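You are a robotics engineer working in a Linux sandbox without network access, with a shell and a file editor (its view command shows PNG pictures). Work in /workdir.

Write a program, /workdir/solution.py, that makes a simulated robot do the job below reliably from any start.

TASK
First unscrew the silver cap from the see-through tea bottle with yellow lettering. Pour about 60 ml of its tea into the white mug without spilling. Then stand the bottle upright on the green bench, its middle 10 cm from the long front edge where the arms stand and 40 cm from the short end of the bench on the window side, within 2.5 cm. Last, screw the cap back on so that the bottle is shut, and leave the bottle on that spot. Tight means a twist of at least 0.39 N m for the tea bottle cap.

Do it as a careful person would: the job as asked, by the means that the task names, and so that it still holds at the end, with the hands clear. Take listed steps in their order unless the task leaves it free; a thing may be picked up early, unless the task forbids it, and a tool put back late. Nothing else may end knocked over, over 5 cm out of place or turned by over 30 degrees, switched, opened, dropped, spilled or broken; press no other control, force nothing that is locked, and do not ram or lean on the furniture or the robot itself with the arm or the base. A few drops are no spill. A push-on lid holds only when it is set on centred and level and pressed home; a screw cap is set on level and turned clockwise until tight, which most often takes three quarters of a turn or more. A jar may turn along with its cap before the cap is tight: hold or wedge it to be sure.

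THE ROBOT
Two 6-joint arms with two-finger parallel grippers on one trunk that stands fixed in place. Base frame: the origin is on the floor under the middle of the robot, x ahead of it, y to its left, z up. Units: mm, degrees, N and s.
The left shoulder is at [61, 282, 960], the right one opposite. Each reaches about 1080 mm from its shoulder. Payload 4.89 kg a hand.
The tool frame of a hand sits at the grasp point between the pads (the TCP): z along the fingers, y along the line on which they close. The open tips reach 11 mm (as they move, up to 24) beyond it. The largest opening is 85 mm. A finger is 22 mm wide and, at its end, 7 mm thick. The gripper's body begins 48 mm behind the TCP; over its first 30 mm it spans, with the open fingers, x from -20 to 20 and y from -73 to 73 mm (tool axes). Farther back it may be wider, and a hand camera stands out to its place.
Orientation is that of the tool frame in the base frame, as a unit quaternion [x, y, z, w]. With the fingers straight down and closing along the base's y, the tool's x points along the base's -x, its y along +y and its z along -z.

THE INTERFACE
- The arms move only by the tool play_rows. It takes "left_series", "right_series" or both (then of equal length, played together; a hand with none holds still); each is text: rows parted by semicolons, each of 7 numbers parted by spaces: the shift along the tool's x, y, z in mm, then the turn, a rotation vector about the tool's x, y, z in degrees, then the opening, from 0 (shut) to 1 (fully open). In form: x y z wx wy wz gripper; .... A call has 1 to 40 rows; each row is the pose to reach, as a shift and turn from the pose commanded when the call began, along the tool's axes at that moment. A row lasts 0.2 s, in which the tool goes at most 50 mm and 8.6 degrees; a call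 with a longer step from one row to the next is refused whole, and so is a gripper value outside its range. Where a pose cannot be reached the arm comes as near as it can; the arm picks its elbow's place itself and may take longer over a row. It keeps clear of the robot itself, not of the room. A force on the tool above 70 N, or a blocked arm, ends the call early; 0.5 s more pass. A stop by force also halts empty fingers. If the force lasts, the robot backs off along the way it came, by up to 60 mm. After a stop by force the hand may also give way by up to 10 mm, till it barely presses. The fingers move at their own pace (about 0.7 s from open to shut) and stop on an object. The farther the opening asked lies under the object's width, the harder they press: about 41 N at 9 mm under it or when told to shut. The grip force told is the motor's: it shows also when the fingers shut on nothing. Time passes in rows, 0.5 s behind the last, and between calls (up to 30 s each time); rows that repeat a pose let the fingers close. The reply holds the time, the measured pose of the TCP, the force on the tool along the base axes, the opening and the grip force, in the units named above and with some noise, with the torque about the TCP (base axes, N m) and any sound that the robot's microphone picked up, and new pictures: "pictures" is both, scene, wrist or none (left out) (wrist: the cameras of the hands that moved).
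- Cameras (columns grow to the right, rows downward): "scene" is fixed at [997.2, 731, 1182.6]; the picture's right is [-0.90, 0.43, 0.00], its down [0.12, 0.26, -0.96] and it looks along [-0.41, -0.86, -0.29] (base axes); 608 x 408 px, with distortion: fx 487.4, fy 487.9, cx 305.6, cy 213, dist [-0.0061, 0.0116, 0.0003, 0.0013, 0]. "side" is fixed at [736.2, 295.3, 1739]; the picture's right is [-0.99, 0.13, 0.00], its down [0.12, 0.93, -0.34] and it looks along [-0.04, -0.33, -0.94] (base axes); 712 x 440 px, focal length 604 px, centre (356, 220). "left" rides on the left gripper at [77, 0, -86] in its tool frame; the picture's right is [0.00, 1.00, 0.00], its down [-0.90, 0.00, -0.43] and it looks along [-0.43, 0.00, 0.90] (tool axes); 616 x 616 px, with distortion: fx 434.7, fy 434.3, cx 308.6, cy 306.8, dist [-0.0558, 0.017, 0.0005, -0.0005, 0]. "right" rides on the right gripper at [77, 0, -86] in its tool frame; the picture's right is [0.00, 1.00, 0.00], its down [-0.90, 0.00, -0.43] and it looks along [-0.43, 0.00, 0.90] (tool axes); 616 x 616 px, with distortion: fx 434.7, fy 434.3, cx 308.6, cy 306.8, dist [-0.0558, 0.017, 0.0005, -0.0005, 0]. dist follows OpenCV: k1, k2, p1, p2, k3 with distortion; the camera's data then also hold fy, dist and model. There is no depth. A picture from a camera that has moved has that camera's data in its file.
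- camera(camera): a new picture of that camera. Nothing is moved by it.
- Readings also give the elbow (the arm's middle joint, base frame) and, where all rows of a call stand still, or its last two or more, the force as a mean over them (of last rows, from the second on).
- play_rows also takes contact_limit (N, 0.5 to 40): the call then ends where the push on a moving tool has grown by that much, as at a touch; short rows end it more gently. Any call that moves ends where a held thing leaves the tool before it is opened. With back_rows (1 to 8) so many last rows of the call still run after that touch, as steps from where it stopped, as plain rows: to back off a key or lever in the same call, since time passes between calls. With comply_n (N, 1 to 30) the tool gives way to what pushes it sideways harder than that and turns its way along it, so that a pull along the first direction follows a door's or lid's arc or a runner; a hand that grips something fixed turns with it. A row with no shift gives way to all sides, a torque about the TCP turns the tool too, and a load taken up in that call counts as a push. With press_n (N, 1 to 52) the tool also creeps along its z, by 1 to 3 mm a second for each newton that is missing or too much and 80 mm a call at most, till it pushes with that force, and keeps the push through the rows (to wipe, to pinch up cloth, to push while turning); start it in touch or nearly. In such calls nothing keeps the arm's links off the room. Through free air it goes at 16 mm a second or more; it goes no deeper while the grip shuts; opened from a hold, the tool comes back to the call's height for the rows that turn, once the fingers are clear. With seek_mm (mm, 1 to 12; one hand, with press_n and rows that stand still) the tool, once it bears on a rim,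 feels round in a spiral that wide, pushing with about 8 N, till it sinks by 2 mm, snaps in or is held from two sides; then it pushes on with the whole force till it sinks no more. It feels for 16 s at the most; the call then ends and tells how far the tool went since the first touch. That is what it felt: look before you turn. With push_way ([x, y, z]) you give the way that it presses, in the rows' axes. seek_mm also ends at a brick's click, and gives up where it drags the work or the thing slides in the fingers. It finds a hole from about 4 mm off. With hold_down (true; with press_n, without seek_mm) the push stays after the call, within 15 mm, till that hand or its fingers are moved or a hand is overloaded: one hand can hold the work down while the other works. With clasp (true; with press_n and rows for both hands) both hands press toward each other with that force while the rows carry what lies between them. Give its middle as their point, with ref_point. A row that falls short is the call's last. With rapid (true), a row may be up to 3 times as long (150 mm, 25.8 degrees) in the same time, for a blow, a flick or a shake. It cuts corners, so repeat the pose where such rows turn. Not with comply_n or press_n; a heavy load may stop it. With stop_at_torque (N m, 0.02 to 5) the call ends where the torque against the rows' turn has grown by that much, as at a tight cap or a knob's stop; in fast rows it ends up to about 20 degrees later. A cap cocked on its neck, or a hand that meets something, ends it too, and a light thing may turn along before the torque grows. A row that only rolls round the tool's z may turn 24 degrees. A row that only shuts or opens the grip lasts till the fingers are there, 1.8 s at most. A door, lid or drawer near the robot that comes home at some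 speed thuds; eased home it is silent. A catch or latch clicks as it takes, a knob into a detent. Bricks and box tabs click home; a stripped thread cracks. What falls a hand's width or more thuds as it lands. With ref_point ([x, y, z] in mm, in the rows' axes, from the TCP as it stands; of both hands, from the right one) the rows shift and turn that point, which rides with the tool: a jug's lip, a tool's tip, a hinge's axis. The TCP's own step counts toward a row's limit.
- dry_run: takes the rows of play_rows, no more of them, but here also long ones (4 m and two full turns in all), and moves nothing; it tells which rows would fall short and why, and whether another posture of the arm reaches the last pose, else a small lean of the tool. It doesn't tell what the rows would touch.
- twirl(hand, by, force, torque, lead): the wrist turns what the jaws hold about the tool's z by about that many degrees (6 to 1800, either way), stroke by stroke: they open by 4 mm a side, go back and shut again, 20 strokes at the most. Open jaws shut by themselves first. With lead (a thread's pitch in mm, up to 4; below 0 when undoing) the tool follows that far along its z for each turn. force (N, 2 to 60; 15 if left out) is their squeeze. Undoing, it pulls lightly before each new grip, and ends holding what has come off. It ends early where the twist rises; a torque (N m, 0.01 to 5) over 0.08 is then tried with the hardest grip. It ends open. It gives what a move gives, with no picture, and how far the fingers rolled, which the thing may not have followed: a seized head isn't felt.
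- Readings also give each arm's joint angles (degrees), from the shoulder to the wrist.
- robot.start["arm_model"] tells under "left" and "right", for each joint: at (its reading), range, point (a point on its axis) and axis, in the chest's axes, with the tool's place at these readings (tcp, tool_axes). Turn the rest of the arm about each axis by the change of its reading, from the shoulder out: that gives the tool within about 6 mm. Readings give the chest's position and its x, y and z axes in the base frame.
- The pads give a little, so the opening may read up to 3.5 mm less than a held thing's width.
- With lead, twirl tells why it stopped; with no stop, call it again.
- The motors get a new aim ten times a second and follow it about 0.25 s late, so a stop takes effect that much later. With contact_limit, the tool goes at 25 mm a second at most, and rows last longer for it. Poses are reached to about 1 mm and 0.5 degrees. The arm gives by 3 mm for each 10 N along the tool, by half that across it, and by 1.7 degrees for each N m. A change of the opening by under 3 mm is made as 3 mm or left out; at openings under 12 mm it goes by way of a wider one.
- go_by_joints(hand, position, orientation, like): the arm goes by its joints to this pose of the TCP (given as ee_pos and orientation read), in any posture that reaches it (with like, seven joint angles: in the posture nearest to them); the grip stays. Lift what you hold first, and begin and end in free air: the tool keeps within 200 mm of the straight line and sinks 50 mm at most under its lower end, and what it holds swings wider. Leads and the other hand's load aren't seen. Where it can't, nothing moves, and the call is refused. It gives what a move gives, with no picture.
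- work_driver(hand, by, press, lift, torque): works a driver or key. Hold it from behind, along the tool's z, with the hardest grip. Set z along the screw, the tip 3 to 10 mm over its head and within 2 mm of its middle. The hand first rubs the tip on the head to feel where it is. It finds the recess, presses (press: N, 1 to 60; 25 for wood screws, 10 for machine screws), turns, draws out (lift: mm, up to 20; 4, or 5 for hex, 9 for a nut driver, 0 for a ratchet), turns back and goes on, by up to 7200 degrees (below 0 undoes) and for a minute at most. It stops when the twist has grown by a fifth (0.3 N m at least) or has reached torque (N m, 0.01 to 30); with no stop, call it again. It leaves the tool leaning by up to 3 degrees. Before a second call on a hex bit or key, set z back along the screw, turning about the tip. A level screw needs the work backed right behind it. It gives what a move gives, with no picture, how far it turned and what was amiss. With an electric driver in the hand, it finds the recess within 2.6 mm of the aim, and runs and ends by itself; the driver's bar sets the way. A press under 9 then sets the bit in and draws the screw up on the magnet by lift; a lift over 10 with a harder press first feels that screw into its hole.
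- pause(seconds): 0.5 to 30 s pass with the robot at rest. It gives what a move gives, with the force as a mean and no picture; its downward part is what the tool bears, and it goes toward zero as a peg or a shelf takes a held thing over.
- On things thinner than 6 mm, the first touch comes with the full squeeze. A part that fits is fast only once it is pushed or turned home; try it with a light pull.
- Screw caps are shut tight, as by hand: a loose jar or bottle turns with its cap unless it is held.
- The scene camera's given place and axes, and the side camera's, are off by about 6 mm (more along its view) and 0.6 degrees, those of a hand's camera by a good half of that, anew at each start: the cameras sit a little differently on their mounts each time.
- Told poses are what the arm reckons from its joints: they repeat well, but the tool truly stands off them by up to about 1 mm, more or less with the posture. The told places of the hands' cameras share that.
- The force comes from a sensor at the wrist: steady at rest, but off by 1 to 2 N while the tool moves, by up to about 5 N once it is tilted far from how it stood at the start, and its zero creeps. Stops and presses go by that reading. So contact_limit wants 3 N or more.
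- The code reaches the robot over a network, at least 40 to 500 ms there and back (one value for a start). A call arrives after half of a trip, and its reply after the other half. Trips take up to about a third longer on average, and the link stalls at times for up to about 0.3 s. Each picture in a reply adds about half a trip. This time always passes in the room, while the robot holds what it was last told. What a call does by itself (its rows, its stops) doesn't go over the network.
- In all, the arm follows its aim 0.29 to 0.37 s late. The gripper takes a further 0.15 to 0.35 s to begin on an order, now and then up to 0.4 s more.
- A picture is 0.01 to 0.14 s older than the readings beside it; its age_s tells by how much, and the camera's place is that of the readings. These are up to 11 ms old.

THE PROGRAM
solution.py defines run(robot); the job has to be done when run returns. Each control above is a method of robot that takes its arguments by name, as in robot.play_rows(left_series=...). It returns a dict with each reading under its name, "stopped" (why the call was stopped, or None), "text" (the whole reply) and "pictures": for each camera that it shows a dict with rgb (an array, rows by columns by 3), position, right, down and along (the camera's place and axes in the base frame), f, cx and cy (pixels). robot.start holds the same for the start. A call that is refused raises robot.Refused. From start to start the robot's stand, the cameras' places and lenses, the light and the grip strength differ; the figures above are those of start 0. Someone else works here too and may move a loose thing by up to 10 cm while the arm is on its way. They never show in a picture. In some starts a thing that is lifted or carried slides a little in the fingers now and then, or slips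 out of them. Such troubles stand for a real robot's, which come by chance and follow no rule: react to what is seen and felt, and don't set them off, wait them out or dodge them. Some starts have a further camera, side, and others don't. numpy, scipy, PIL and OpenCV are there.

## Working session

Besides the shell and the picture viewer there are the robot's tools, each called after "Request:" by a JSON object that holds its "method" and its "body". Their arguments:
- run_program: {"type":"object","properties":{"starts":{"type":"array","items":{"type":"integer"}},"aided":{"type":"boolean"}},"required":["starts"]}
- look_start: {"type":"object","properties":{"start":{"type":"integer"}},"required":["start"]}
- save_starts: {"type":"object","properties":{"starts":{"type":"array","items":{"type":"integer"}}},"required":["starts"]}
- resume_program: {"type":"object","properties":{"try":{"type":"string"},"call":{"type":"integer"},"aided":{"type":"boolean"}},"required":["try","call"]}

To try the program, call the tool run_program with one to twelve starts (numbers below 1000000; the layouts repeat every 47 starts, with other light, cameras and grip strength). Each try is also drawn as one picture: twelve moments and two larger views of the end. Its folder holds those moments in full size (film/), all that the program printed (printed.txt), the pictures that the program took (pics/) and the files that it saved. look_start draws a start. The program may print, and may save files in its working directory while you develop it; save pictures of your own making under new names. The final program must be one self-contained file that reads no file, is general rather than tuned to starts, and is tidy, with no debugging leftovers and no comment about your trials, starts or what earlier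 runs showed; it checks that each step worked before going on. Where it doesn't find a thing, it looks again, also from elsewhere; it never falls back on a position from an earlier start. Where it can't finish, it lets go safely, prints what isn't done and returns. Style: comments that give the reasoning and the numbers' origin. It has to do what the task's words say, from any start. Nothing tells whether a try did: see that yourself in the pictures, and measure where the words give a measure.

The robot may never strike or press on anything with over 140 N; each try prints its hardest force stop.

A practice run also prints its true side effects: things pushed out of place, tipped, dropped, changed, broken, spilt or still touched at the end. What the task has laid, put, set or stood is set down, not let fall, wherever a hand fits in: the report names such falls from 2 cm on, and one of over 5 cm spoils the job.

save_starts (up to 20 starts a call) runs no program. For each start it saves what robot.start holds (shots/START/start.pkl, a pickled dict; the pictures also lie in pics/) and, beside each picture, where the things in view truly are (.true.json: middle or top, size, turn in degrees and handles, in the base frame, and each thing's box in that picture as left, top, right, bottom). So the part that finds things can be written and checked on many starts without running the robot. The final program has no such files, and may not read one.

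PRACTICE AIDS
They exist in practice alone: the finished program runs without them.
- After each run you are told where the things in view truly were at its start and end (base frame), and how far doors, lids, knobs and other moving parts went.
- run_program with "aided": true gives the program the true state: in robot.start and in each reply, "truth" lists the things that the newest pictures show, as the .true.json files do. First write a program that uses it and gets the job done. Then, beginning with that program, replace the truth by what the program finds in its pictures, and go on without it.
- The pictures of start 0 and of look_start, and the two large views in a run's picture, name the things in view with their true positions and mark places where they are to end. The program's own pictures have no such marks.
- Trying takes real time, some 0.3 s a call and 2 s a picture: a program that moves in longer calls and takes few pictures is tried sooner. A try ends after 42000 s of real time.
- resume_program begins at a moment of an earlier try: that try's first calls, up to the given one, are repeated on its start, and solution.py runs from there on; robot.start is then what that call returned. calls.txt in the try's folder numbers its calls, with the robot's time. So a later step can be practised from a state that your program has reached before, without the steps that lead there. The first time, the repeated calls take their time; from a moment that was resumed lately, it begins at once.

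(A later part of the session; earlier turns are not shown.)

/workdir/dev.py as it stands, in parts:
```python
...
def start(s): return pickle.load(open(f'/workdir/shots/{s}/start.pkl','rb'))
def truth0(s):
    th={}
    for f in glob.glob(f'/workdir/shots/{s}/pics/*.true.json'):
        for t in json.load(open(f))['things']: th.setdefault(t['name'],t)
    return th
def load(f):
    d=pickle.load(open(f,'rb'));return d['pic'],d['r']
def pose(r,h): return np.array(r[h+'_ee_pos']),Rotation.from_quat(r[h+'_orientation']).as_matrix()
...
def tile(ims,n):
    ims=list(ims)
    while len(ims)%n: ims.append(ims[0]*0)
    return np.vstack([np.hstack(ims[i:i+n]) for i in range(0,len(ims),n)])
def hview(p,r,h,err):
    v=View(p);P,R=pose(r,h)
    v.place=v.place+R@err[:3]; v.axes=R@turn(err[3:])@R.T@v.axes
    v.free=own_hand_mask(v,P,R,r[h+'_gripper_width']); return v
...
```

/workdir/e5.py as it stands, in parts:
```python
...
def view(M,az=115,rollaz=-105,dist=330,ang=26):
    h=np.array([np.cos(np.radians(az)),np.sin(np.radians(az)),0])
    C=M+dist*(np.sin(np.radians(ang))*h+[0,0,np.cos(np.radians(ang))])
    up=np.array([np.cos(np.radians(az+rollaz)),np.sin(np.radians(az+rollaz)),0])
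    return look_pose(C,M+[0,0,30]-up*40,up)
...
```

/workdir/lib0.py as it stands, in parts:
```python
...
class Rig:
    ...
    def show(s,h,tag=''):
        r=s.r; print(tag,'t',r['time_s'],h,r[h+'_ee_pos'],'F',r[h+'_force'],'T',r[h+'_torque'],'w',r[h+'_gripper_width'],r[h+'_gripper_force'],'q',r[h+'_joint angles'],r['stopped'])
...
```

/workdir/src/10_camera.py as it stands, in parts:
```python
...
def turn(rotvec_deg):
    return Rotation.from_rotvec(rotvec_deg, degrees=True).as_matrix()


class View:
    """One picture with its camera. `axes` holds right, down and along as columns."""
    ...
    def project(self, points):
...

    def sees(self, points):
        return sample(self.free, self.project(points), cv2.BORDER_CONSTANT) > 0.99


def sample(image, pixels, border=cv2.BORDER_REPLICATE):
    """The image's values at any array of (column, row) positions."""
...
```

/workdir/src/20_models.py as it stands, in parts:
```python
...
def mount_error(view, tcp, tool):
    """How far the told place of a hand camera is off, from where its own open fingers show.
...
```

```bash
cd /workdir && cat dev.py kin.py lib0.py && for f in e4.py e5.py e6.py e7.py; do echo "#### $f"; cat $f; done
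```

```text
import glob,pickle,json,sys
for _f in sorted(glob.glob('/workdir/src/[0-3]*.py')): exec(compile(open(_f).read(),_f,'exec'))
np.set_printoptions(precision=2,suppress=True,linewidth=200)
def start(s): return pickle.load(open(f'/workdir/shots/{s}/start.pkl','rb'))
def truth0(s):
    th={}
    for f in glob.glob(f'/workdir/shots/{s}/pics/*.true.json'):
        for t in json.load(open(f))['things']: th.setdefault(t['name'],t)
    return th
def load(f):
    d=pickle.load(open(f,'rb'));return d['pic'],d['r']
def pose(r,h): return np.array(r[h+'_ee_pos']),Rotation.from_quat(r[h+'_orientation']).as_matrix()
def big(v,sc): return cv2.resize(v.rgb[:,:,::-1].copy(),None,fx=sc,fy=sc,interpolation=cv2.INTER_CUBIC)
def dots(im,uv,sc,col=(0,0,255)):
    for u,v in uv.reshape(-1,2): cv2.circle(im,(int(round((u+.5)*sc-.5)),int(round((v+.5)*sc-.5))),1,col,-1)
def tile(ims,n):
    ims=list(ims)
    while len(ims)%n: ims.append(ims[0]*0)
    return np.vstack([np.hstack(ims[i:i+n]) for i in range(0,len(ims),n)])
def hview(p,r,h,err):
    v=View(p);P,R=pose(r,h)
    v.place=v.place+R@err[:3]; v.axes=R@turn(err[3:])@R.T@v.axes
    v.free=own_hand_mask(v,P,R,r[h+'_gripper_width']); return v
def errs(s):
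    st=start(s); return {h:mount_error(View(st['pictures'][h]),*pose(st,h))[0] for h in('left','right')}
import numpy as np,pickle
from scipy.spatial.transform import Rotation as Ro
from scipy.optimize import least_squares
st=pickle.load(open('/workdir/shots/0/start.pkl','rb'))
def fk(h,q,model=None):
    m=(model or st['arm_model'])[h]
    R=np.eye(3);t=np.array([0,0,960.]);pts=[]
    for a,p,q0,qi in zip(m['axis'],m['point'],m['at'],q):
        a=np.array(a);p=np.array(p);pts.append(R@p+t)
        if not a.any(): continue
        r=Ro.from_rotvec(a/np.linalg.norm(a)*np.radians(qi-q0)).as_matrix()
        t=t+R@(p-r@p);R=R@r
    return R@np.array(m['tcp'])+t,R@np.array(m['tool_axes']).T,pts
def ik(h,P,R,q0):
    def f(q):
        p,r,_=fk(h,np.insert(q,2,0));return np.r_[p-P,300*Ro.from_matrix(r@R.T).as_rotvec()]
    s=least_squares(f,np.delete(q0,2));return np.insert(s.x,2,0),s.cost
def side(yaw,roll=0,pitch=0):
    z=np.array([np.cos(np.radians(yaw)),np.sin(np.radians(yaw)),0]);x=np.array([0,0,1.]);y=np.cross(z,x)
    return np.c_[x,y,z]@Ro.from_euler('yz',[-pitch,0],degrees=True).as_matrix()@Ro.from_euler('z',roll,degrees=True).as_matrix()
def down(yaw):
    return Ro.from_euler('z',yaw,degrees=True).as_matrix()@np.diag([-1.,1,-1])
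if __name__=='__main__':
    np.set_printoptions(precision=0,suppress=True,linewidth=200)
    for yaw in (0,-30,-60):
      for P,roll in (([740,30,850],0),([600,100,900],0),([890,-20,905],90),([1000,-130,905],90)):
        for q0 in ([20,30,0,100,200,90,0],[20,30,0,100,20,-90,170],[20,30,0,100,20,-90,-170]):
            q,c=ik('left',np.array(P),side(yaw,roll),q0);print(yaw,P,roll,q,round(c),np.array(fk('left',q)[2])[3:6].ravel())
    for yaw in (0,-90,90):
        q,c=ik('right',np.array([740,30,933]),down(yaw),st['arm_model']['right']['at']);print(q,c,np.array(fk('right',q)[2])[3:6].ravel())
import numpy as np, cv2, pickle, time
from scipy.spatial.transform import Rotation as Ro
np.set_printoptions(precision=2,suppress=True,linewidth=200)
def side(yaw,roll=0,pitch=0):
    z=np.array([np.cos(np.radians(yaw)),np.sin(np.radians(yaw)),0]);x=np.array([0,0,1.]);y=np.cross(z,x)
    return np.c_[x,y,z]@Ro.from_euler('y',-pitch,degrees=True).as_matrix()@Ro.from_euler('z',roll,degrees=True).as_matrix()
def down(yaw,tilt=0):
    return Ro.from_euler('z',yaw,degrees=True).as_matrix()@Ro.from_euler('y',-tilt,degrees=True).as_matrix()@np.diag([-1.,1,-1])
class Rig:
    def __init__(s,robot):
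        s.robot=robot; s.r=dict(robot.start); s.grip={'left':1.,'right':1.}; s.n=0; s.truth={}
        s.take(robot.start)
    def take(s,r):
        s.r.update(r)
        for t in r.get('truth',[]) or []:
            if isinstance(t,dict): s.truth[t['name']]=t
        return r
    def pose(s,h): return np.array(s.r[h+'_ee_pos'],float),Ro.from_quat(s.r[h+'_orientation']).as_matrix()
    def show(s,h,tag=''):
        r=s.r; print(tag,'t',r['time_s'],h,r[h+'_ee_pos'],'F',r[h+'_force'],'T',r[h+'_torque'],'w',r[h+'_gripper_width'],r[h+'_gripper_force'],'q',r[h+'_joint angles'],r['stopped'])
    def rows(s,h,rows,**kw):
        txt='; '.join(' '.join('%.3f'%v for v in row) for row in rows)
        return s.take(s.robot.play_rows(**{h+'_series':txt},**kw))
    def rel(s,h,d=(0,0,0),w=(0,0,0),step=30,turn=7,grip=None,hold=0,**kw):
        if grip is not None: s.grip[h]=grip
        d=np.array(d,float);w=np.array(w,float)
        n=int(max(1,np.ceil(np.linalg.norm(d)/step),np.ceil(np.linalg.norm(w)/turn)))
        rows=[[*(d*i/n),*(w*i/n),s.grip[h]] for i in range(1,n+1)]
        return s.rows(h,rows+[rows[-1]]*hold,**kw)
    def to(s,h,P=None,R=None,**kw):
        p,r=s.pose(h)
        if P is None:P=p
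        if R is None:R=r
        return s.rel(h,r.T@(np.array(P)-p),Ro.from_matrix(r.T@R).as_rotvec(degrees=True),**kw)
    def joints(s,h,P,R,like=None):
        kw={} if like is None else {'like':list(like)}
        return s.take(s.robot.go_by_joints(hand=h,position=[float(x) for x in P],orientation=Ro.from_matrix(R).as_quat().tolist(),**kw))
    def pic(s,c,tag=''):
        r=s.take(s.robot.camera(camera=c)); p=r['pictures'][c]
        s.n+=1
        pickle.dump({'pic':p,'r':{k:v for k,v in s.r.items() if k not in('pictures','arm_model')}},open('p_%02d_%s_%s.pkl'%(s.n,c,tag),'wb'))
        return p
CAMP=np.array([77.,0,-86]); CAMR=np.array([[0,1,0],[-0.9025,0,-0.4306],[-0.4306,0,0.9025]]).T
def look_pose(C,T,up):
    a=np.array(T,float)-C; a/=np.linalg.norm(a); r=np.cross(a,up); r/=np.linalg.norm(r); d=np.cross(a,r)
    R=Ro.from_matrix(np.c_[r,d,a]@CAMR.T).as_matrix()
    return C-R@CAMP,R
def weigh(g,h,s=4):
    r=g.take(g.robot.pause(seconds=s)); print('  weigh',r['time_s'],r[h+'_mean force']); return r
def path(g,h,poses,**kw):
    p,r=g.pose(h)
    rows=[[*(r.T@(P-p)),*Ro.from_matrix(r.T@R).as_rotvec(degrees=True),g.grip[h]] for P,R in poses]
    return g.rows(h,rows,**kw)
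#### e4.py
def rel(g,tag):
    g.take(g.robot.camera(camera='scene')); p,R=g.pose('right'); t=g.truth['tea bottle']
    print(tag,g.r['time_s'],R.T@(np.array(t['centre'])-p),t['tilt'],t['yaw'],g.r['right_gripper_width'],g.r['right_gripper_force'],g.r['right_force'],g.r['right_torque'])
def run(robot):
    g=Rig(robot); g.grip={'left':1,'right':0}
    rel(g,'start')
    g.to('right',[740,30,870],step=8); rel(g,'lift')
    for i in range(8):
        g.take(robot.pause(seconds=4)); rel(g,'wait')
    for i in range(3):
        g.to('right',[740,-200,990],side(15),step=20); rel(g,'moved')
        g.take(robot.pause(seconds=4)); rel(g,'wait')
        g.to('right',[740,0,950],side(15),step=20); rel(g,'moved')
#### e5.py
def inhand(g):
    g.take(g.robot.camera(camera='scene')); p,R=g.pose('right'); t=g.truth['tea bottle']
    d=R.T@(np.array(t['centre'])-p); print('inhand',d,t['tilt']); return d
def view(M,az=115,rollaz=-105,dist=330,ang=26):
    h=np.array([np.cos(np.radians(az)),np.sin(np.radians(az)),0])
    C=M+dist*(np.sin(np.radians(ang))*h+[0,0,np.cos(np.radians(ang))])
    up=np.array([np.cos(np.radians(az+rollaz)),np.sin(np.radians(az+rollaz)),0])
    return look_pose(C,M+[0,0,30]-up*40,up)
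def run(robot):
    g=Rig(robot); g.grip={'left':1,'right':0}
    M=np.array([890,-118,855.])
    g.to('right',[740,-200,990],side(15),step=20); d=inhand(g); g.pic('right','up')
    P,R=view(M-[0,0,75]); g.joints('left',P,R,[20,50,0,65,155,85,-135]); g.show('left'); g.pic('left','m')
    def pour_pose(th,h):
        R=side(15,-th); lip=d+[90.,-36,0]; return M+[0,-8,h]-R@lip,R
    g.to('right',*pour_pose(50,90),step=20,turn=4); g.show('right'); d=inhand(g)
    g.to('right',*pour_pose(72,45),step=8,turn=3); g.show('right'); d=inhand(g); g.pic('left','72'); g.pic('right','72')
    for th in (80,83,84,85,86,87,88,89,90,91):
        g.to('right',*pour_pose(th,25),step=3,turn=0.5); 
        R=g.pose('right')[1]; print(th,np.degrees(np.arccos(R[2,0])),g.r['time_s']); 
        g.pic('left',th); 
        if th>83:
          for i in range(2):
            weigh(g,'right',3); g.pic('left',th)
        if th in(86,90): g.pic('scene',th); g.pic('right',th)
    g.to('right',*pour_pose(72,45),step=8,turn=3); weigh(g,'right');g.pic('left','72')
    g.to('right',*pour_pose(40,100),step=20,turn=4)
    g.to('right',[740,-200,990],side(15),step=20); g.pic('left','end'); d=inhand(g)
    g.to('right',[750,100,870-d[0]],side(15),step=20); 
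    g.to('right',[750,100,835-d[0]],side(15),step=2,contact_limit=4); g.show('right')
    g.rel('right',grip=1,hold=3); g.rel('right',d=(0,0,-110),step=8); inhand(g)
    p,R=g.pose('right'); g.to('right',[p[0],p[1],840]); g.pic('right','end')
#### e6.py
def rel(g,tag):
    g.take(g.robot.camera(camera='right')); p,R=g.pose('right'); t=g.truth['tea bottle']
    print(tag,g.r['time_s'],p,R.T@(np.array(t['centre'])-p),t['centre'],t['tilt'],t['yaw'],g.r['right_gripper_width'],g.r['right_gripper_force'],g.r['right_force'],g.r['right_torque'])
def run(robot):
    g=Rig(robot); g.grip={'left':1,'right':0}
    rel(g,'start')
    g.rel('right',grip=1,hold=3); rel(g,'open')
    g.take(robot.pause(seconds=2)); rel(g,'wait')
    for i in range(4):
        g.rel('right',d=(0,0,-8),step=8); rel(g,'back')
#### e7.py
def run(robot):
    g=Rig(robot); g.grip={'left':1,'right':0}
    g.to('right',[560,-250,1000],side(15),step=20)
    g.to('right',[560,-250,1000],side(15,-75),turn=4)
    g.to('right',[560,-250,1000],side(15,-125),turn=2); weigh(g,'right',6)
    g.to('right',[560,-250,1000],side(15),turn=6)
    g.pic('right')
```

```bash
cd /workdir && for f in e1.py e2.py e3.py t1.py t2.py t3.py; do echo "#### $f"; cat $f; done; ls runs/*/; nproc; python3 -c "import json,glob; print(open(glob.glob('shots/0/pics/*scene*.true.json')[0]).read()[:3500])"
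```

```text
#### e1.py
def run(robot):
    g=Rig(robot)
    print(type(robot.start['truth']), robot.start['truth'][:2] if isinstance(robot.start['truth'],list) else robot.start['truth'])
    B=np.array(g.truth['tea bottle']['centre'])
    yaw=15; R=side(yaw); z=R[:,2]
    r=g.joints('right',B-z*200+[0,0,150],R,[15,25,0,125,60,-75,0]); g.show('right'); print(r['text'])
    g.pic('right','far')
    g.to('right',B-z*200+[0,0,-10],R); g.show('right'); g.pic('right','200')
    g.to('right',B-z*110+[0,0,-10],R); g.show('right'); g.pic('right','110')
    g.to('right',B-z*50+[0,0,-10],R); g.show('right'); g.pic('right','50')
    for d in (25,15,10,5,0):
        r=g.to('right',B-z*d+[0,0,-10],R,step=2,contact_limit=4); g.show('right',d); print(g.truth['tea bottle'])
    g.pic('right','in'); g.pic('scene'); print(g.truth['tea bottle'])
    r=g.rel('right',grip=0,hold=4); g.show('right'); print(r['text'])
    g.pic('right','shut'); print(g.truth['tea bottle'])
    C=np.array(g.truth['tea bottle cap']['centre'])
    g.to('left',C+[0,0,120],down(-60)); g.show('left'); g.pic('left','120')
    g.to('left',C+[0,0,35],down(-60)); g.show('left'); g.pic('left','35')
    g.to('left',C+[0,0,8],down(-60),step=4,contact_limit=5); g.show('left'); g.pic('left','8')
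    r=g.rel('left',grip=0,hold=4); g.show('left'); g.show('right');g.pic('left','shut');g.pic('scene')
    for i in range(12):
        r=g.rel('left',w=(0,0,-15),turn=5,hold=1); g.show('left',i); g.show('right')
    print(r['text']); g.pic('scene'); print(g.truth['tea bottle cap'])
#### e2.py
def run(robot):
    g=Rig(robot); g.grip={'left':0,'right':0}
    g.rel('left',grip=1,hold=2); g.show('left')
    g.rel('left',w=(0,0,290),turn=22); g.show('left')
    g.rel('left',grip=0,hold=4); g.show('left')
    g.rel('left',d=(0,0,-2.5),hold=4); g.show('left')
    for i in range(14):
        r=g.rel('left',d=(0,0,-0.3),w=(0,0,-20),turn=7,hold=4); g.show('left',180+20*(i+1))
    g.pic('right','open')
    g.rel('left',d=(0,0,-8),step=1,contact_limit=8,hold=3); g.show('left')
    g.pic('right','open')
    g.rel('left',d=(0,0,-30),step=3,contact_limit=8,hold=3); g.show('left')
    g.pic('right','open'); g.pic('left','open'); g.pic('scene'); print(g.truth['tea bottle cap'])
    for i in range(4):
        r=g.take(robot.pause(seconds=5)); g.show('left'); g.show('right')
    print(r['text'])
#### e3.py
def run(robot):
    g=Rig(robot); g.grip={'left':0,'right':0}
    g.to('left',[820,215,985],down(-20),turn=8); g.show('left')
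    g.to('left',[820,215,795]); g.show('left')
    g.to('left',[820,215,770],step=2,contact_limit=4); g.show('left')
    g.rel('left',grip=1,hold=2); g.to('left',[820,215,1050]); g.show('left')
    M=np.array([890,-118,855.])
    P,R=look_pose(M+[-45,65,200],M-[0,0,60],[-0.6,0.8,0]); print(P,R)
    print(robot.dry_run(left_series=' '.join(map(str,[*(g.pose('left')[1].T@(P-g.pose('left')[0])),*Ro.from_matrix(g.pose('left')[1].T@R).as_rotvec(degrees=True),1])))['text'])
    g.to('right',[740,30,870],step=8); 
    for i in range(6): weigh(g,'right',5)
    g.to('right',[740,-200,990],side(15),step=20); weigh(g,'right')
    g.to('right',[740,30,870],side(15),step=20); weigh(g,'right');weigh(g,'right')
    g.to('right',[740,-200,990],side(15),step=20); weigh(g,'right')
    def pour_pose(th,h):
        R=side(15,-th); lip=np.array([100.,-36,0]); return M+[0,-8,h]-R@lip,R
    g.to('right',*pour_pose(40,100),step=20,turn=4); g.show('right')
    g.to('left',P,R); g.show('left'); g.pic('left','m')
    g.to('right',*pour_pose(72,45),step=8,turn=3); g.show('right'); weigh(g,'right'); g.pic('left','72'); g.pic('right','72')
    for th in (78,80,82,83,84,85,86,87,88):
        g.to('right',*pour_pose(th,30),step=3,turn=0.5); 
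        R=g.pose('right')[1]; print(th,np.degrees(np.arccos(R[2,0]))); 
        g.pic('left',th); weigh(g,'right',4); weigh(g,'right',4); g.pic('left',th)
        if th in(84,87): g.pic('scene',th); g.pic('right',th)
    print(g.truth['mug'],g.truth['tea bottle'])
    g.to('right',*pour_pose(72,45),step=8,turn=3); weigh(g,'right');g.pic('left','72')
    g.to('right',*pour_pose(40,100),step=20,turn=4)
    g.to('right',[740,-200,990],side(15),step=20); weigh(g,'right');g.pic('left','end')
    g.to('right',[740,30,870],side(15),step=20); weigh(g,'right');weigh(g,'right'); g.pic('right','end')
#### t1.py
from dev import *
import time
t=time.time();E=errs(0);print(E,time.time()-t)
L=Lathe([((42,5),(42,150),30,-1),((42,153),(36,160),5,-1),((36,162),(36,180),5,-1),((39,164),(39,182),5,0)],[(42,0,(-80,80),15,0),(39,182,(0,350),36,0),(39,164,(-80,80),15,0),(40,20,(0,350),36,0)])
ims=[]
for f,foot in (('004_start0/p_03_right_110',[740,30,760]),('004_start0/p_04_right_50',[740,30,760]),('008_start0/p_37_right_end',[776,109,760])):
    p,r=load(f'runs/{f}.pkl');v=hview(p,r,'right',E['right']);im=big(v,2)
    im[cv2.resize(v.free,None,fx=2,fy=2)<.5]//=2
    pts,_,_,c=L.edges(v,np.array([foot],float),UP);dots(im,v.project(pts[c]),2);ims.append(im[:,280:960])
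cv2.imwrite('v/a.png',np.hstack(ims))
#### t2.py
from dev import *
E=errs(0)
def fitdim(v,foot,make,d0,spread,sign=None):
    L0=make(d0)
    def model(X):
        o=[make(x[1:]).edges(v,(np.array(foot,float)+x[0]*np.cross(UP,unit(v.axes[:,2]*[1,1,0])))[None],UP) for x in X]
        return tuple(np.concatenate([a[i] for a in o]) for i in range(4))
    o=Outline(v,model,L0.sign); x=o.refine(np.r_[0,d0],np.r_[0,d0],np.r_[2,spread],(5,4,3,2,2)); return x,o.score(x)
for f,foot in (('004_start0/p_02_right_200',[740,30,760]),('004_start0/p_03_right_110',[740,30,760]),('004_start0/p_04_right_50',[740,30,760]),('004_start0/p_05_right_in',[740,30,760]),('005_start0/p_03_right_open',[740,30,760]),('008_start0/p_37_right_end',[776,109,760])):
    p,r=load(f'runs/{f}.pkl');v=hview(p,r,'right',E['right']);print(f)
    print(' body',*fitdim(v,foot,lambda d:Lathe([((d[0],25),(d[0],148),40,-1)]),[42.],[3]))
    print(' shoulder',*fitdim(v,foot,lambda d:Lathe([((40.5,d[0]),(36.5,d[0]+4),10,-1)]),[155.],[3]))
    print(' neck',*fitdim(v,foot,lambda d:Lathe([((d[0],163),(d[0],178),10,-1)]),[35.5],[3]))
    print(' rim',*fitdim(v,foot,lambda d:Lathe([],[(d[0],d[1],(-90,90),30,0)]),[35.,180],[1,3]))
    print(' cap',*fitdim(v,foot,lambda d:Lathe([((d[0],166),(d[0],180),10,0)],[(d[0],d[1],(-70,70),30,0),(d[0],d[2],(-70,70),30,0)]),[39.,181,164],[1,3,3]))
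    print(' foot',*fitdim(v,foot,lambda d:Lathe([],[(d[0],d[1],(-75,75),30,0)]),[39.5,1],[3,3]))
    print(' tea near',*fitdim(v,foot,lambda d:Lathe([],[(d[0],d[1],(-75,75),30,1)]),[40,20 if 'end' not in f else 7],[3,3]))
#### t3.py
from dev import *
E=errs(0)
def fitdim(v,foot,make,d0,spread,feat=None):
    L0=make(d0)
    def model(X):
        o=[make(x[3:]).edges(v,x[None,:3],UP) for x in X]
        return tuple(np.concatenate([a[i] for a in o]) for i in range(4))
    o=Outline(v,model,L0.sign,feat); x=o.refine(np.r_[foot,d0],np.r_[foot,d0],spread,(5,4,3,2,2)); return x,o.score(x)
p,r=load('runs/008_start0/p_02_left_m.pkl');v=hview(p,r,'left',E['left'])
mk=lambda d:Lathe([((d[0],8),(d[0],90),12,1)],[(d[0],d[1],(110,250),24,1),(d[2],d[1],(0,350),36,-1),(d[3],2,(-60,60),14,1)])
x,q=fitdim(v,[890,-99,760],mk,[39,94.,35,37],[3,3,.01,2,2,2,2]);print(x,q);foot=x[:3]
im0=big(v,4);dots(im0,v.project(mk(x[3:]).edges(v,foot[None],UP)[0]),4)
for f in ('004_start0/p_02_right_200','004_start0/p_01_right_far'):
    p,r=load(f'runs/{f}.pkl');v=hview(p,r,'right',E['right']);print(fitdim(v,[890,-99,760],mk,[39,94.,35,37],[3,3,.01,2,2,2,2]))
ims=[im0[560:1280,760:1600]]
for f in sorted(glob.glob('runs/008_start0/p_*left*.pkl')):
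    p,r=load(f);v=hview(p,r,'left',E['left'])
    feat=(v.log[...,0]+v.log[...,1])/2-v.log[...,2]
    hs=np.arange(0,40,.25);L=Lathe([],[(35,0,(130,230),30,1)])
    o=Outline(v,lambda X:L.edges(v,foot+X*UP,UP),L.sign,feat)
    at,n,seen=o.pixels(hs[:,None]);s=np.median(o.slope(at,n,1.2,L.sign),axis=1)
    print(f[-15:],r['time_s'],round(np.degrees(np.arccos(pose(r,'right')[1][2,0])),1),hs[s.argmax()],round(s.max(),3))
im=big(v,4);dots(im,at[s.argmax()],4);ims.append(im[560:1280,760:1600])
cv2.imwrite('v/a.png',cv2.resize(np.hstack(ims),None,fx=.8,fy=.8,interpolation=cv2.INTER_AREA))
runs/004_start0/:
calls.txt
film
film.png
p_01_right_far.pkl
p_02_right_200.pkl
p_03_right_110.pkl
p_04_right_50.pkl
p_05_right_in.pkl
p_06_scene_.pkl
p_07_right_shut.pkl
p_08_left_120.pkl
p_09_left_35.pkl
p_10_left_8.pkl
p_11_left_shut.pkl
p_12_scene_.pkl
p_13_scene_.pkl
pics
printed.txt
solution.py

runs/005_start0/:
calls.txt
film
film.png
p_01_right_open.pkl
p_02_right_open.pkl
p_03_right_open.pkl
p_04_left_open.pkl
p_05_scene_.pkl
pics
printed.txt
solution.py

runs/006_start0/:
calls.txt
film
film.png
p_01_left_m.pkl
p_02_left_72.pkl
p_03_right_72.pkl
p_04_left_78.pkl
p_05_left_78.pkl
p_06_left_80.pkl
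p_07_left_80.pkl
p_08_left_82.pkl
p_09_left_82.pkl
p_10_left_83.pkl
p_11_left_83.pkl
p_12_left_84.pkl
p_13_left_84.pkl
p_14_scene_84.pkl
p_15_right_84.pkl
p_16_left_85.pkl
p_17_left_85.pkl
p_18_left_86.pkl
p_19_left_86.pkl
p_20_left_87.pkl
p_21_left_87.pkl
p_22_scene_87.pkl
p_23_right_87.pkl
p_24_left_88.pkl
p_25_left_88.pkl
p_26_left_72.pkl
p_27_left_end.pkl
p_28_right_end.pkl
pics
printed.txt
solution.py

runs/007_start0/:
calls.txt
film
film.png
pics
printed.txt
solution.py

runs/008_start0/:
calls.txt
film
film.png
p_01_right_up.pkl
p_02_left_m.pkl
p_03_left_72.pkl
p_04_right_72.pkl
p_05_left_80.pkl
p_06_left_83.pkl
p_07_left_84.pkl
p_08_left_84.pkl
p_09_left_84.pkl
p_10_left_85.pkl
p_11_left_85.pkl
p_12_left_85.pkl
p_13_left_86.pkl
p_14_left_86.pkl
p_15_left_86.pkl
p_16_scene_86.pkl
p_17_right_86.pkl
p_18_left_87.pkl
p_19_left_87.pkl
p_20_left_87.pkl
p_21_left_88.pkl
p_22_left_88.pkl
p_23_left_88.pkl
p_24_left_89.pkl
p_25_left_89.pkl
p_26_left_89.pkl
p_27_left_90.pkl
p_28_left_90.pkl
p_29_left_90.pkl
p_30_scene_90.pkl
p_31_right_90.pkl
p_32_left_91.pkl
p_33_left_91.pkl
p_34_left_91.pkl
p_35_left_72.pkl
p_36_left_end.pkl
p_37_right_end.pkl
pics
printed.txt
solution.py

runs/009_start0/:
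calls.txt
film
film.png
pics
printed.txt
solution.py

runs/010_start0/:
calls.txt
film
film.png
p_01_right_.pkl
pics
printed.txt
solution.py

runs/011_start0/:
calls.txt
film
film.png
p_01_right_.pkl
pics
printed.txt
solution.py
2
{"time_s": 0.0, "things": [{"name": "tea bottle", "centre": [740.0, 30.0, 850.0], "size": [84.0, 84.0, 180.0], "yaw": -90.0, "tilt": 0, "foot_top_z": [760.0, 940.0], "box": [232, 226, 287, 328]}, {"name": "mug", "centre": [890.0, -118.0, 807.0], "size": [116.0, 78.0, 95.0], "yaw": -90.0, "tilt": 0, "foot_top_z": [760.0, 855.0], "handles": [[890.0, -172.0, 815.0]], "box": [128, 246, 180, 312]}, {"name": "right bench end", "top": [780.0, 90.0, 760.0], "size": [280.0, 220.0], "yaw": -90.0}, {"name": "tea bottle cap", "centre": [740.0, 30.0, 933.0], "size": [78.0, 78.0, 18.0], "yaw": -90.0, "tilt": 0, "foot_top_z": [924.0, 942.0], "box": [233, 207, 284, 233]}, {"name": "power bank", "centre": [705.0, 320.0, 771.0], "size": [95.0, 50.0, 22.0], "yaw": -98.0, "tilt": 0, "foot_top_z": [760.0, 782.0], "box": [347, 378, 399, 406]}, {"name": "microfibre cloth", "centre": [779.0, -178.0, 763.0], "corners": [[836.0, -123.0, 763.0], [720.0, -115.0, 765.0], [719.0, -231.0, 765.0], [834.0, -240.0, 763.0]], "top_z": 765.0, "own_corners": [[720.0, -115.0, 765.0], [719.0, -231.0, 765.0], [834.0, -240.0, 763.0], [836.0, -123.0, 763.0]], "lies_open": 1.0, "box": [177, 257, 245, 291]}, {"name": "used blue glove", "centre": [817.0, 420.0, 813.0], "corners": [[864.0, 411.0, 828.0], [828.0, 457.0, 800.0], [769.0, 419.0, 811.0], [792.0, 376.0, 827.0]], "top_z": 853.0, "box": [326, 417, 364, 427]}, {"name": "earphone", "centre": [743.0, 412.0, 767.0], "size": [28.0, 13.0, 13.0], "yaw": -85.0, "tilt": 1, "foot_top_z": [760.0, 773.0]}]}
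```

View /workdir/start0/pics/000_scene.png

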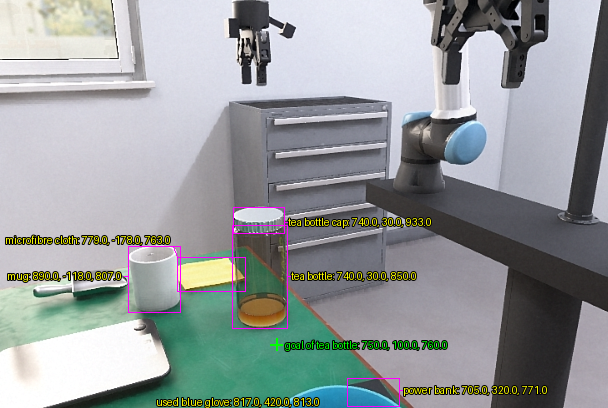

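```bash
cd /workdir && cat > t4.py <<'EOF'
from dev import *
ims=[]
for s in range(0,12):
    st=start(s)
    ims.append(cv2.resize(np.asarray(st['pictures']['right']['rgb'])[:,:,::-1],(400,400),interpolation=cv2.INTER_AREA))
cv2.imwrite('v/a.png',tile(ims,4))
ims=[]
for s in range(0,12):
    st=start(s)
    ims.append(cv2.resize(np.asarray(st['pictures']['left']['rgb'])[:,:,::-1],(400,400),interpolation=cv2.INTER_AREA))
cv2.imwrite('v/b.png',tile(ims,4))
EOF
python3 t4.py
```

```text
(no output)
```

View /workdir/v/a.png

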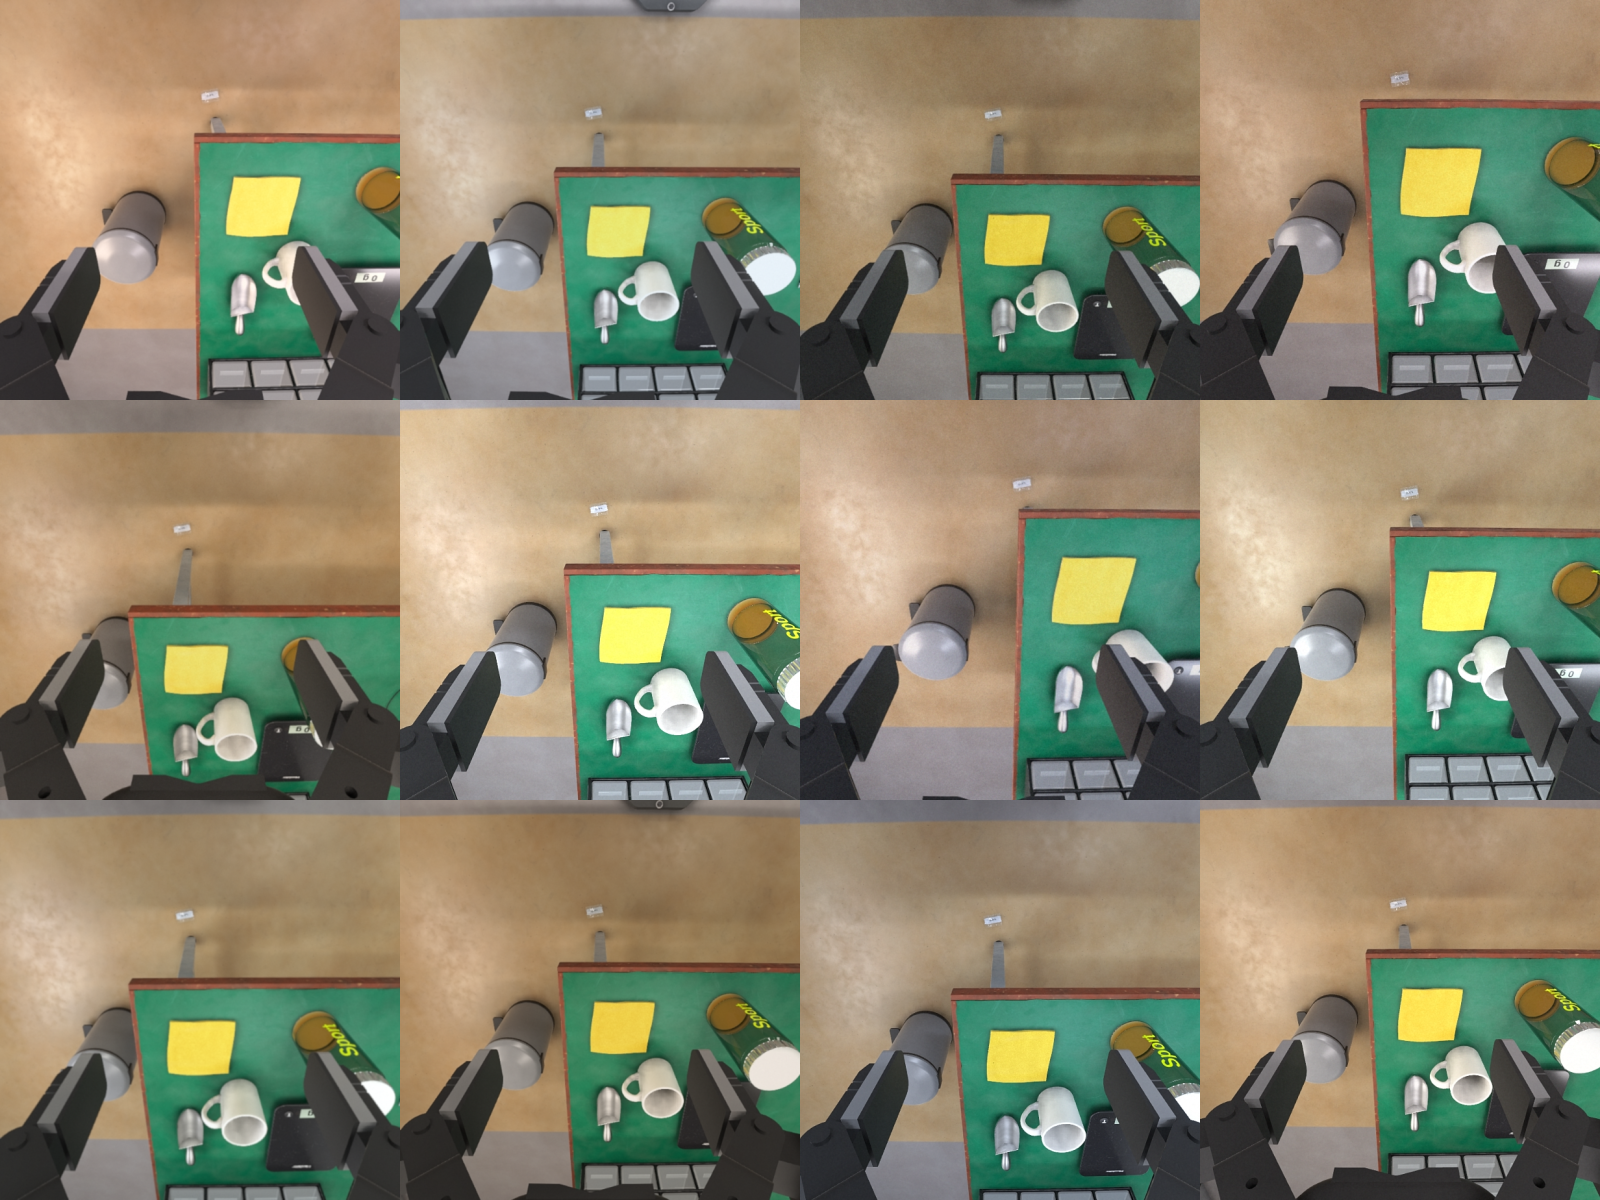

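View /workdir/v/b.png

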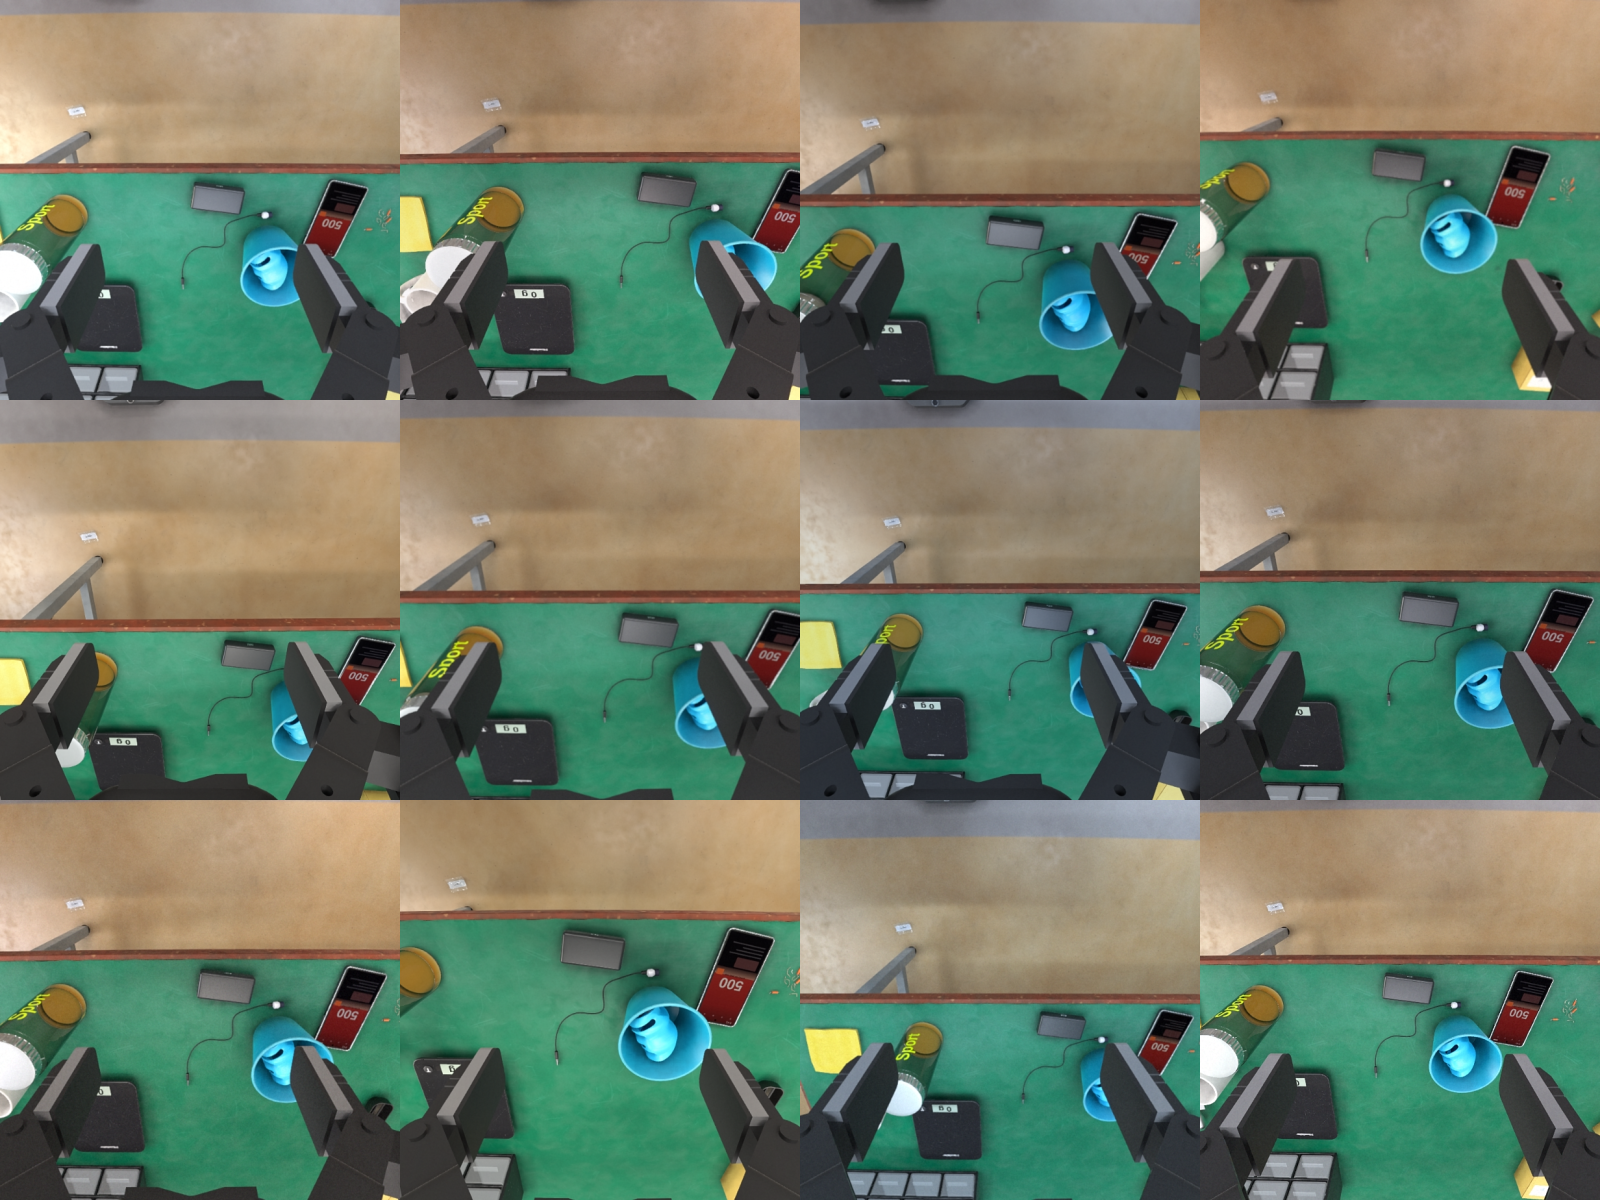

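```bash
cd /workdir && cat > t5.py <<'EOF'
from dev import *
import time
E={}
t=time.time()
for s in range(60):
    st=start(s); E[s]={}
    for h in('left','right'):
        e,q=mount_error(View(st['pictures'][h]),*pose(st,h)); E[s][h]=e
        E[s][h+'q']=q
pickle.dump(E,open('errs.pkl','wb'))
print(time.time()-t)
print(np.sort([E[s][h+'q'] for s in E for h in('left','right')])[:12])
a=np.array([E[s][h] for s in E for h in('left','right')]);print(a.mean(0),a.std(0),abs(a).max(0))
EOF
python3 t5.py; cat runs/008_start0/printed.txt | cut -c1-220 | head -60
```

```text
25.31616973876953
[0.8  0.83 0.83 0.83 0.83 0.83 0.84 0.84 0.84 0.84 0.84 0.84]
[-0.29 -0.08 -0.33 -0.05  0.03 -0.01] [2.79 2.1  3.93 0.19 0.16 0.2 ] [ 6.52  5.94 11.84  0.64  0.51  0.55]
inhand [-16.8    0.02  -1.4 ] 2
 t 217.0 left [804.8, -43.6, 979.0] F [0.9, 2.4, -0.9] T [-0.32, 0.02, -0.21] w 85.0 0.0 q [20.8, 41.7, 0.0, 72.7, 150.1, 81.6, -140.3] None
 t 220.5 right [911.8, -202.0, 925.9] F [-3.2, 2.2, 2.1] T [-0.16, 0.59, -0.32] w 81.5 39.4 q [1.9, 45.9, 0.0, 79.9, 35.8, -76.7, -50.1] None
inhand [-17.06   0.05  -1.26] 50
 t 223.1 right [912.1, -203.3, 910.9] F [-3.9, 2.1, 2.4] T [-0.17, 0.65, -0.34] w 81.5 39.9 q [1.8, 47.2, 0.0, 80.4, 37.9, -76.5, -71.9] None
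inhand [-16.64   0.28  -1.34] 72
80 80.16580819116412 227.8
83 82.91794282682699 230.0
84 83.90890656126136 231.5
  weigh 235.3 [-3.63, 1.04, 1.74]
  weigh 239.1 [-3.63, 1.05, 1.75]
85 85.0370189718994 240.7
  weigh 244.4 [-3.43, 1.66, 1.56]
  weigh 248.3 [-3.49, 1.68, 1.55]
86 86.10593105274597 249.6
  weigh 253.4 [-3.72, 1.67, 1.99]
  weigh 257.2 [-3.69, 1.68, 2.02]
87 87.21241398044822 258.9
  weigh 262.7 [-3.92, 1.61, 2.23]
  weigh 266.5 [-3.95, 1.62, 2.28]
88 87.7963987178504 267.8
  weigh 271.7 [-3.37, 1.47, 2.28]
  weigh 275.4 [-3.39, 1.47, 2.31]
89 88.79970667918089 277.0
  weigh 280.8 [-3.47, 1.92, 1.96]
  weigh 284.6 [-3.43, 1.93, 2.04]
90 90.14818972404143 286.1
  weigh 289.9 [-2.86, 1.86, 1.79]
  weigh 293.7 [-2.86, 1.87, 1.89]
91 90.98813941714207 295.4
  weigh 299.2 [-3.01, 1.8, 2.25]
  weigh 303.0 [-3.03, 1.83, 2.31]
  weigh 310.0 [-3.61, 2.22, 2.78]
inhand [-16.41   0.43  -1.03] 2
 t 322.1 right [750.6, 100.2, 873.3] F [-3.0, 2.2, 4.9] T [-0.24, 0.58, -0.31] w 81.5 39.5 q [33.0, 51.4, 0.0, 78.7, 40.2, -107.9, -0.1] stopped in row 9 (right hand): the force on the tool changed by as much as was aske
inhand [-24.08  -1.1  136.65] 0
```

```bash
cd /workdir && cat > t6.py <<'EOF'
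from dev import *
E=pickle.load(open('errs.pkl','rb'))
ims=[]
for s in (0,1,3,4):
    st=start(s); v=hview(st['pictures']['right'],st,'right',E[s]['right'])
    b=np.array(truth0(s)['tea bottle']['centre']); c=b+[-90,-330,-90]
    xs=np.arange(-40,80,.3); X,Y=np.meshgrid(xs,xs,indexing='ij')
    P=c+np.stack([X,Y,0*X],-1)
    im=sample(v.rgb,v.project(P))[:,:,::-1].copy()
    k=int(40/.3); im[k,::4]=255; im[::4,k]=255
    ims.append(im)
cv2.imwrite('v/a.png',tile(ims,4))
EOF
python3 t6.py
```

```text
(no output)
```

View /workdir/v/a.png

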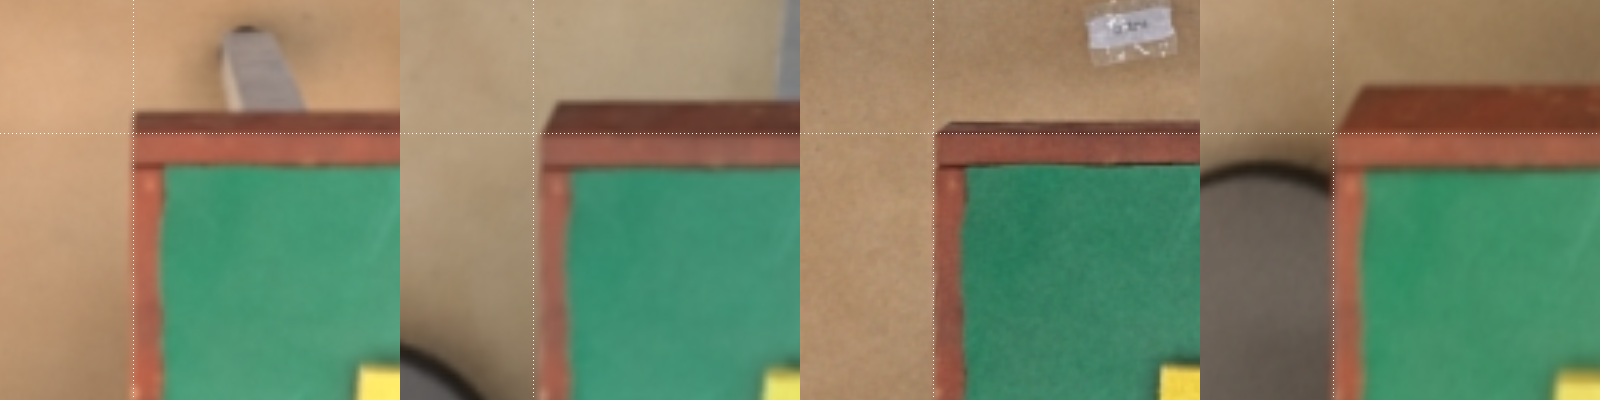

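```bash
cd /workdir && python3 - <<'EOF'
s=open('src/10_camera.py').read()
s=s.replace('''    def sees(self, points):
''','''    def on_plane(self, pixels, height):
        """Where the lines of sight through these pixels meet a level plane."""
        lens = np.array([[self.f[0], 0, self.centre[0]], [0, self.f[1], self.centre[1]], [0, 0, 1]])
        flat = cv2.undistortPoints(pixels.reshape(-1, 1, 2).astype(float), lens, self.dist)[:, 0]
        rays = np.column_stack([flat, np.ones(len(flat))]) @ self.axes.T
        return self.place + rays * (height - self.place[2]) / np.minimum(rays[:, 2:], -1e-3)

    def ratio(self, a, b):
        """The log ratio of two colour channels (0 red, 1 green, 2 blue), which shade leaves alone."""
        return self.log[..., a] - self.log[..., b]

    def sees(self, points):
''')
open('src/10_camera.py','w').write(s)
EOF
cat > src/30_find.py <<'EOF'
# ---------------------------------------------------------------- finding things in pictures

def green(view):
    """The bench's mat: green 0.6 to 0.9 over red; unlike the blue pail it isn't under blue."""
    return (view.ratio(1, 0) > 0.3) & (view.ratio(1, 2) > 0)


def mat_corner(view, height):
    """The mat's front corner on the window side (the robot's right), and the front edge's yaw.

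    The mat's border is laid onto a plane at this height; None unless both edges show.
    """
    mask = cv2.morphologyEx(green(view).astype(np.uint8), cv2.MORPH_OPEN, np.ones((3, 3), np.uint8))
    contours = cv2.findContours(mask, cv2.RETR_EXTERNAL, cv2.CHAIN_APPROX_NONE)[0]
    if not contours:
        return None
    pixels = max(contours, key=cv2.contourArea)[:, 0]
    inside = cv2.erode(view.free, np.ones((7, 7)), borderValue=0)[pixels[:, 1], pixels[:, 0]] > 0
    if inside.sum() < 200:
        return None
    border = view.on_plane(pixels[inside], height)
    fits = []
    for yaw in np.arange(-20, 20, 0.1):
        spots = (border @ turn(yaw * UP))[:, :2]
        on_edge = np.abs(spots - np.percentile(spots, 3, axis=0)) < 2
        fits.append((on_edge.sum(), yaw, spots, on_edge))
    _, yaw, spots, on_edge = max(fits, key=lambda fit: fit[0])
    if on_edge.sum(axis=0).min() < 80:
        return None
    return turn(yaw * UP) @ [np.median(spots[on_edge[:, 0], 0]), np.median(spots[on_edge[:, 1], 1]), height], yaw
EOF
cat > t7.py <<'EOF'
from dev import *
E=pickle.load(open('errs.pkl','rb'))
o=[]
for s in range(60):
    st=start(s); v=hview(st['pictures']['right'],st,'right',E[s]['right'])
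    b=np.array(truth0(s)['tea bottle']['centre']); c=b+[-90,-330,-90]
    r=mat_corner(v,760); 
    vl=hview(st['pictures']['left'],st,'left',E[s]['left']); rl=mat_corner(vl,760)
    if r is None: print(s,None); continue
    o.append([*(r[0]-c),r[1]])
    if rl is not None: print(s,'left',rl[0]-c,rl[1])
o=np.array(o);print(o.mean(0),o.std(0),o.min(0),o.max(0))
EOF
python3 t7.py
```

```text
[10.61 10.52  0.    0.03] [0.97 0.86 0.   0.12] [ 8.34  8.94  0.   -0.3 ] [13.06 13.15  0.    0.2 ]
```

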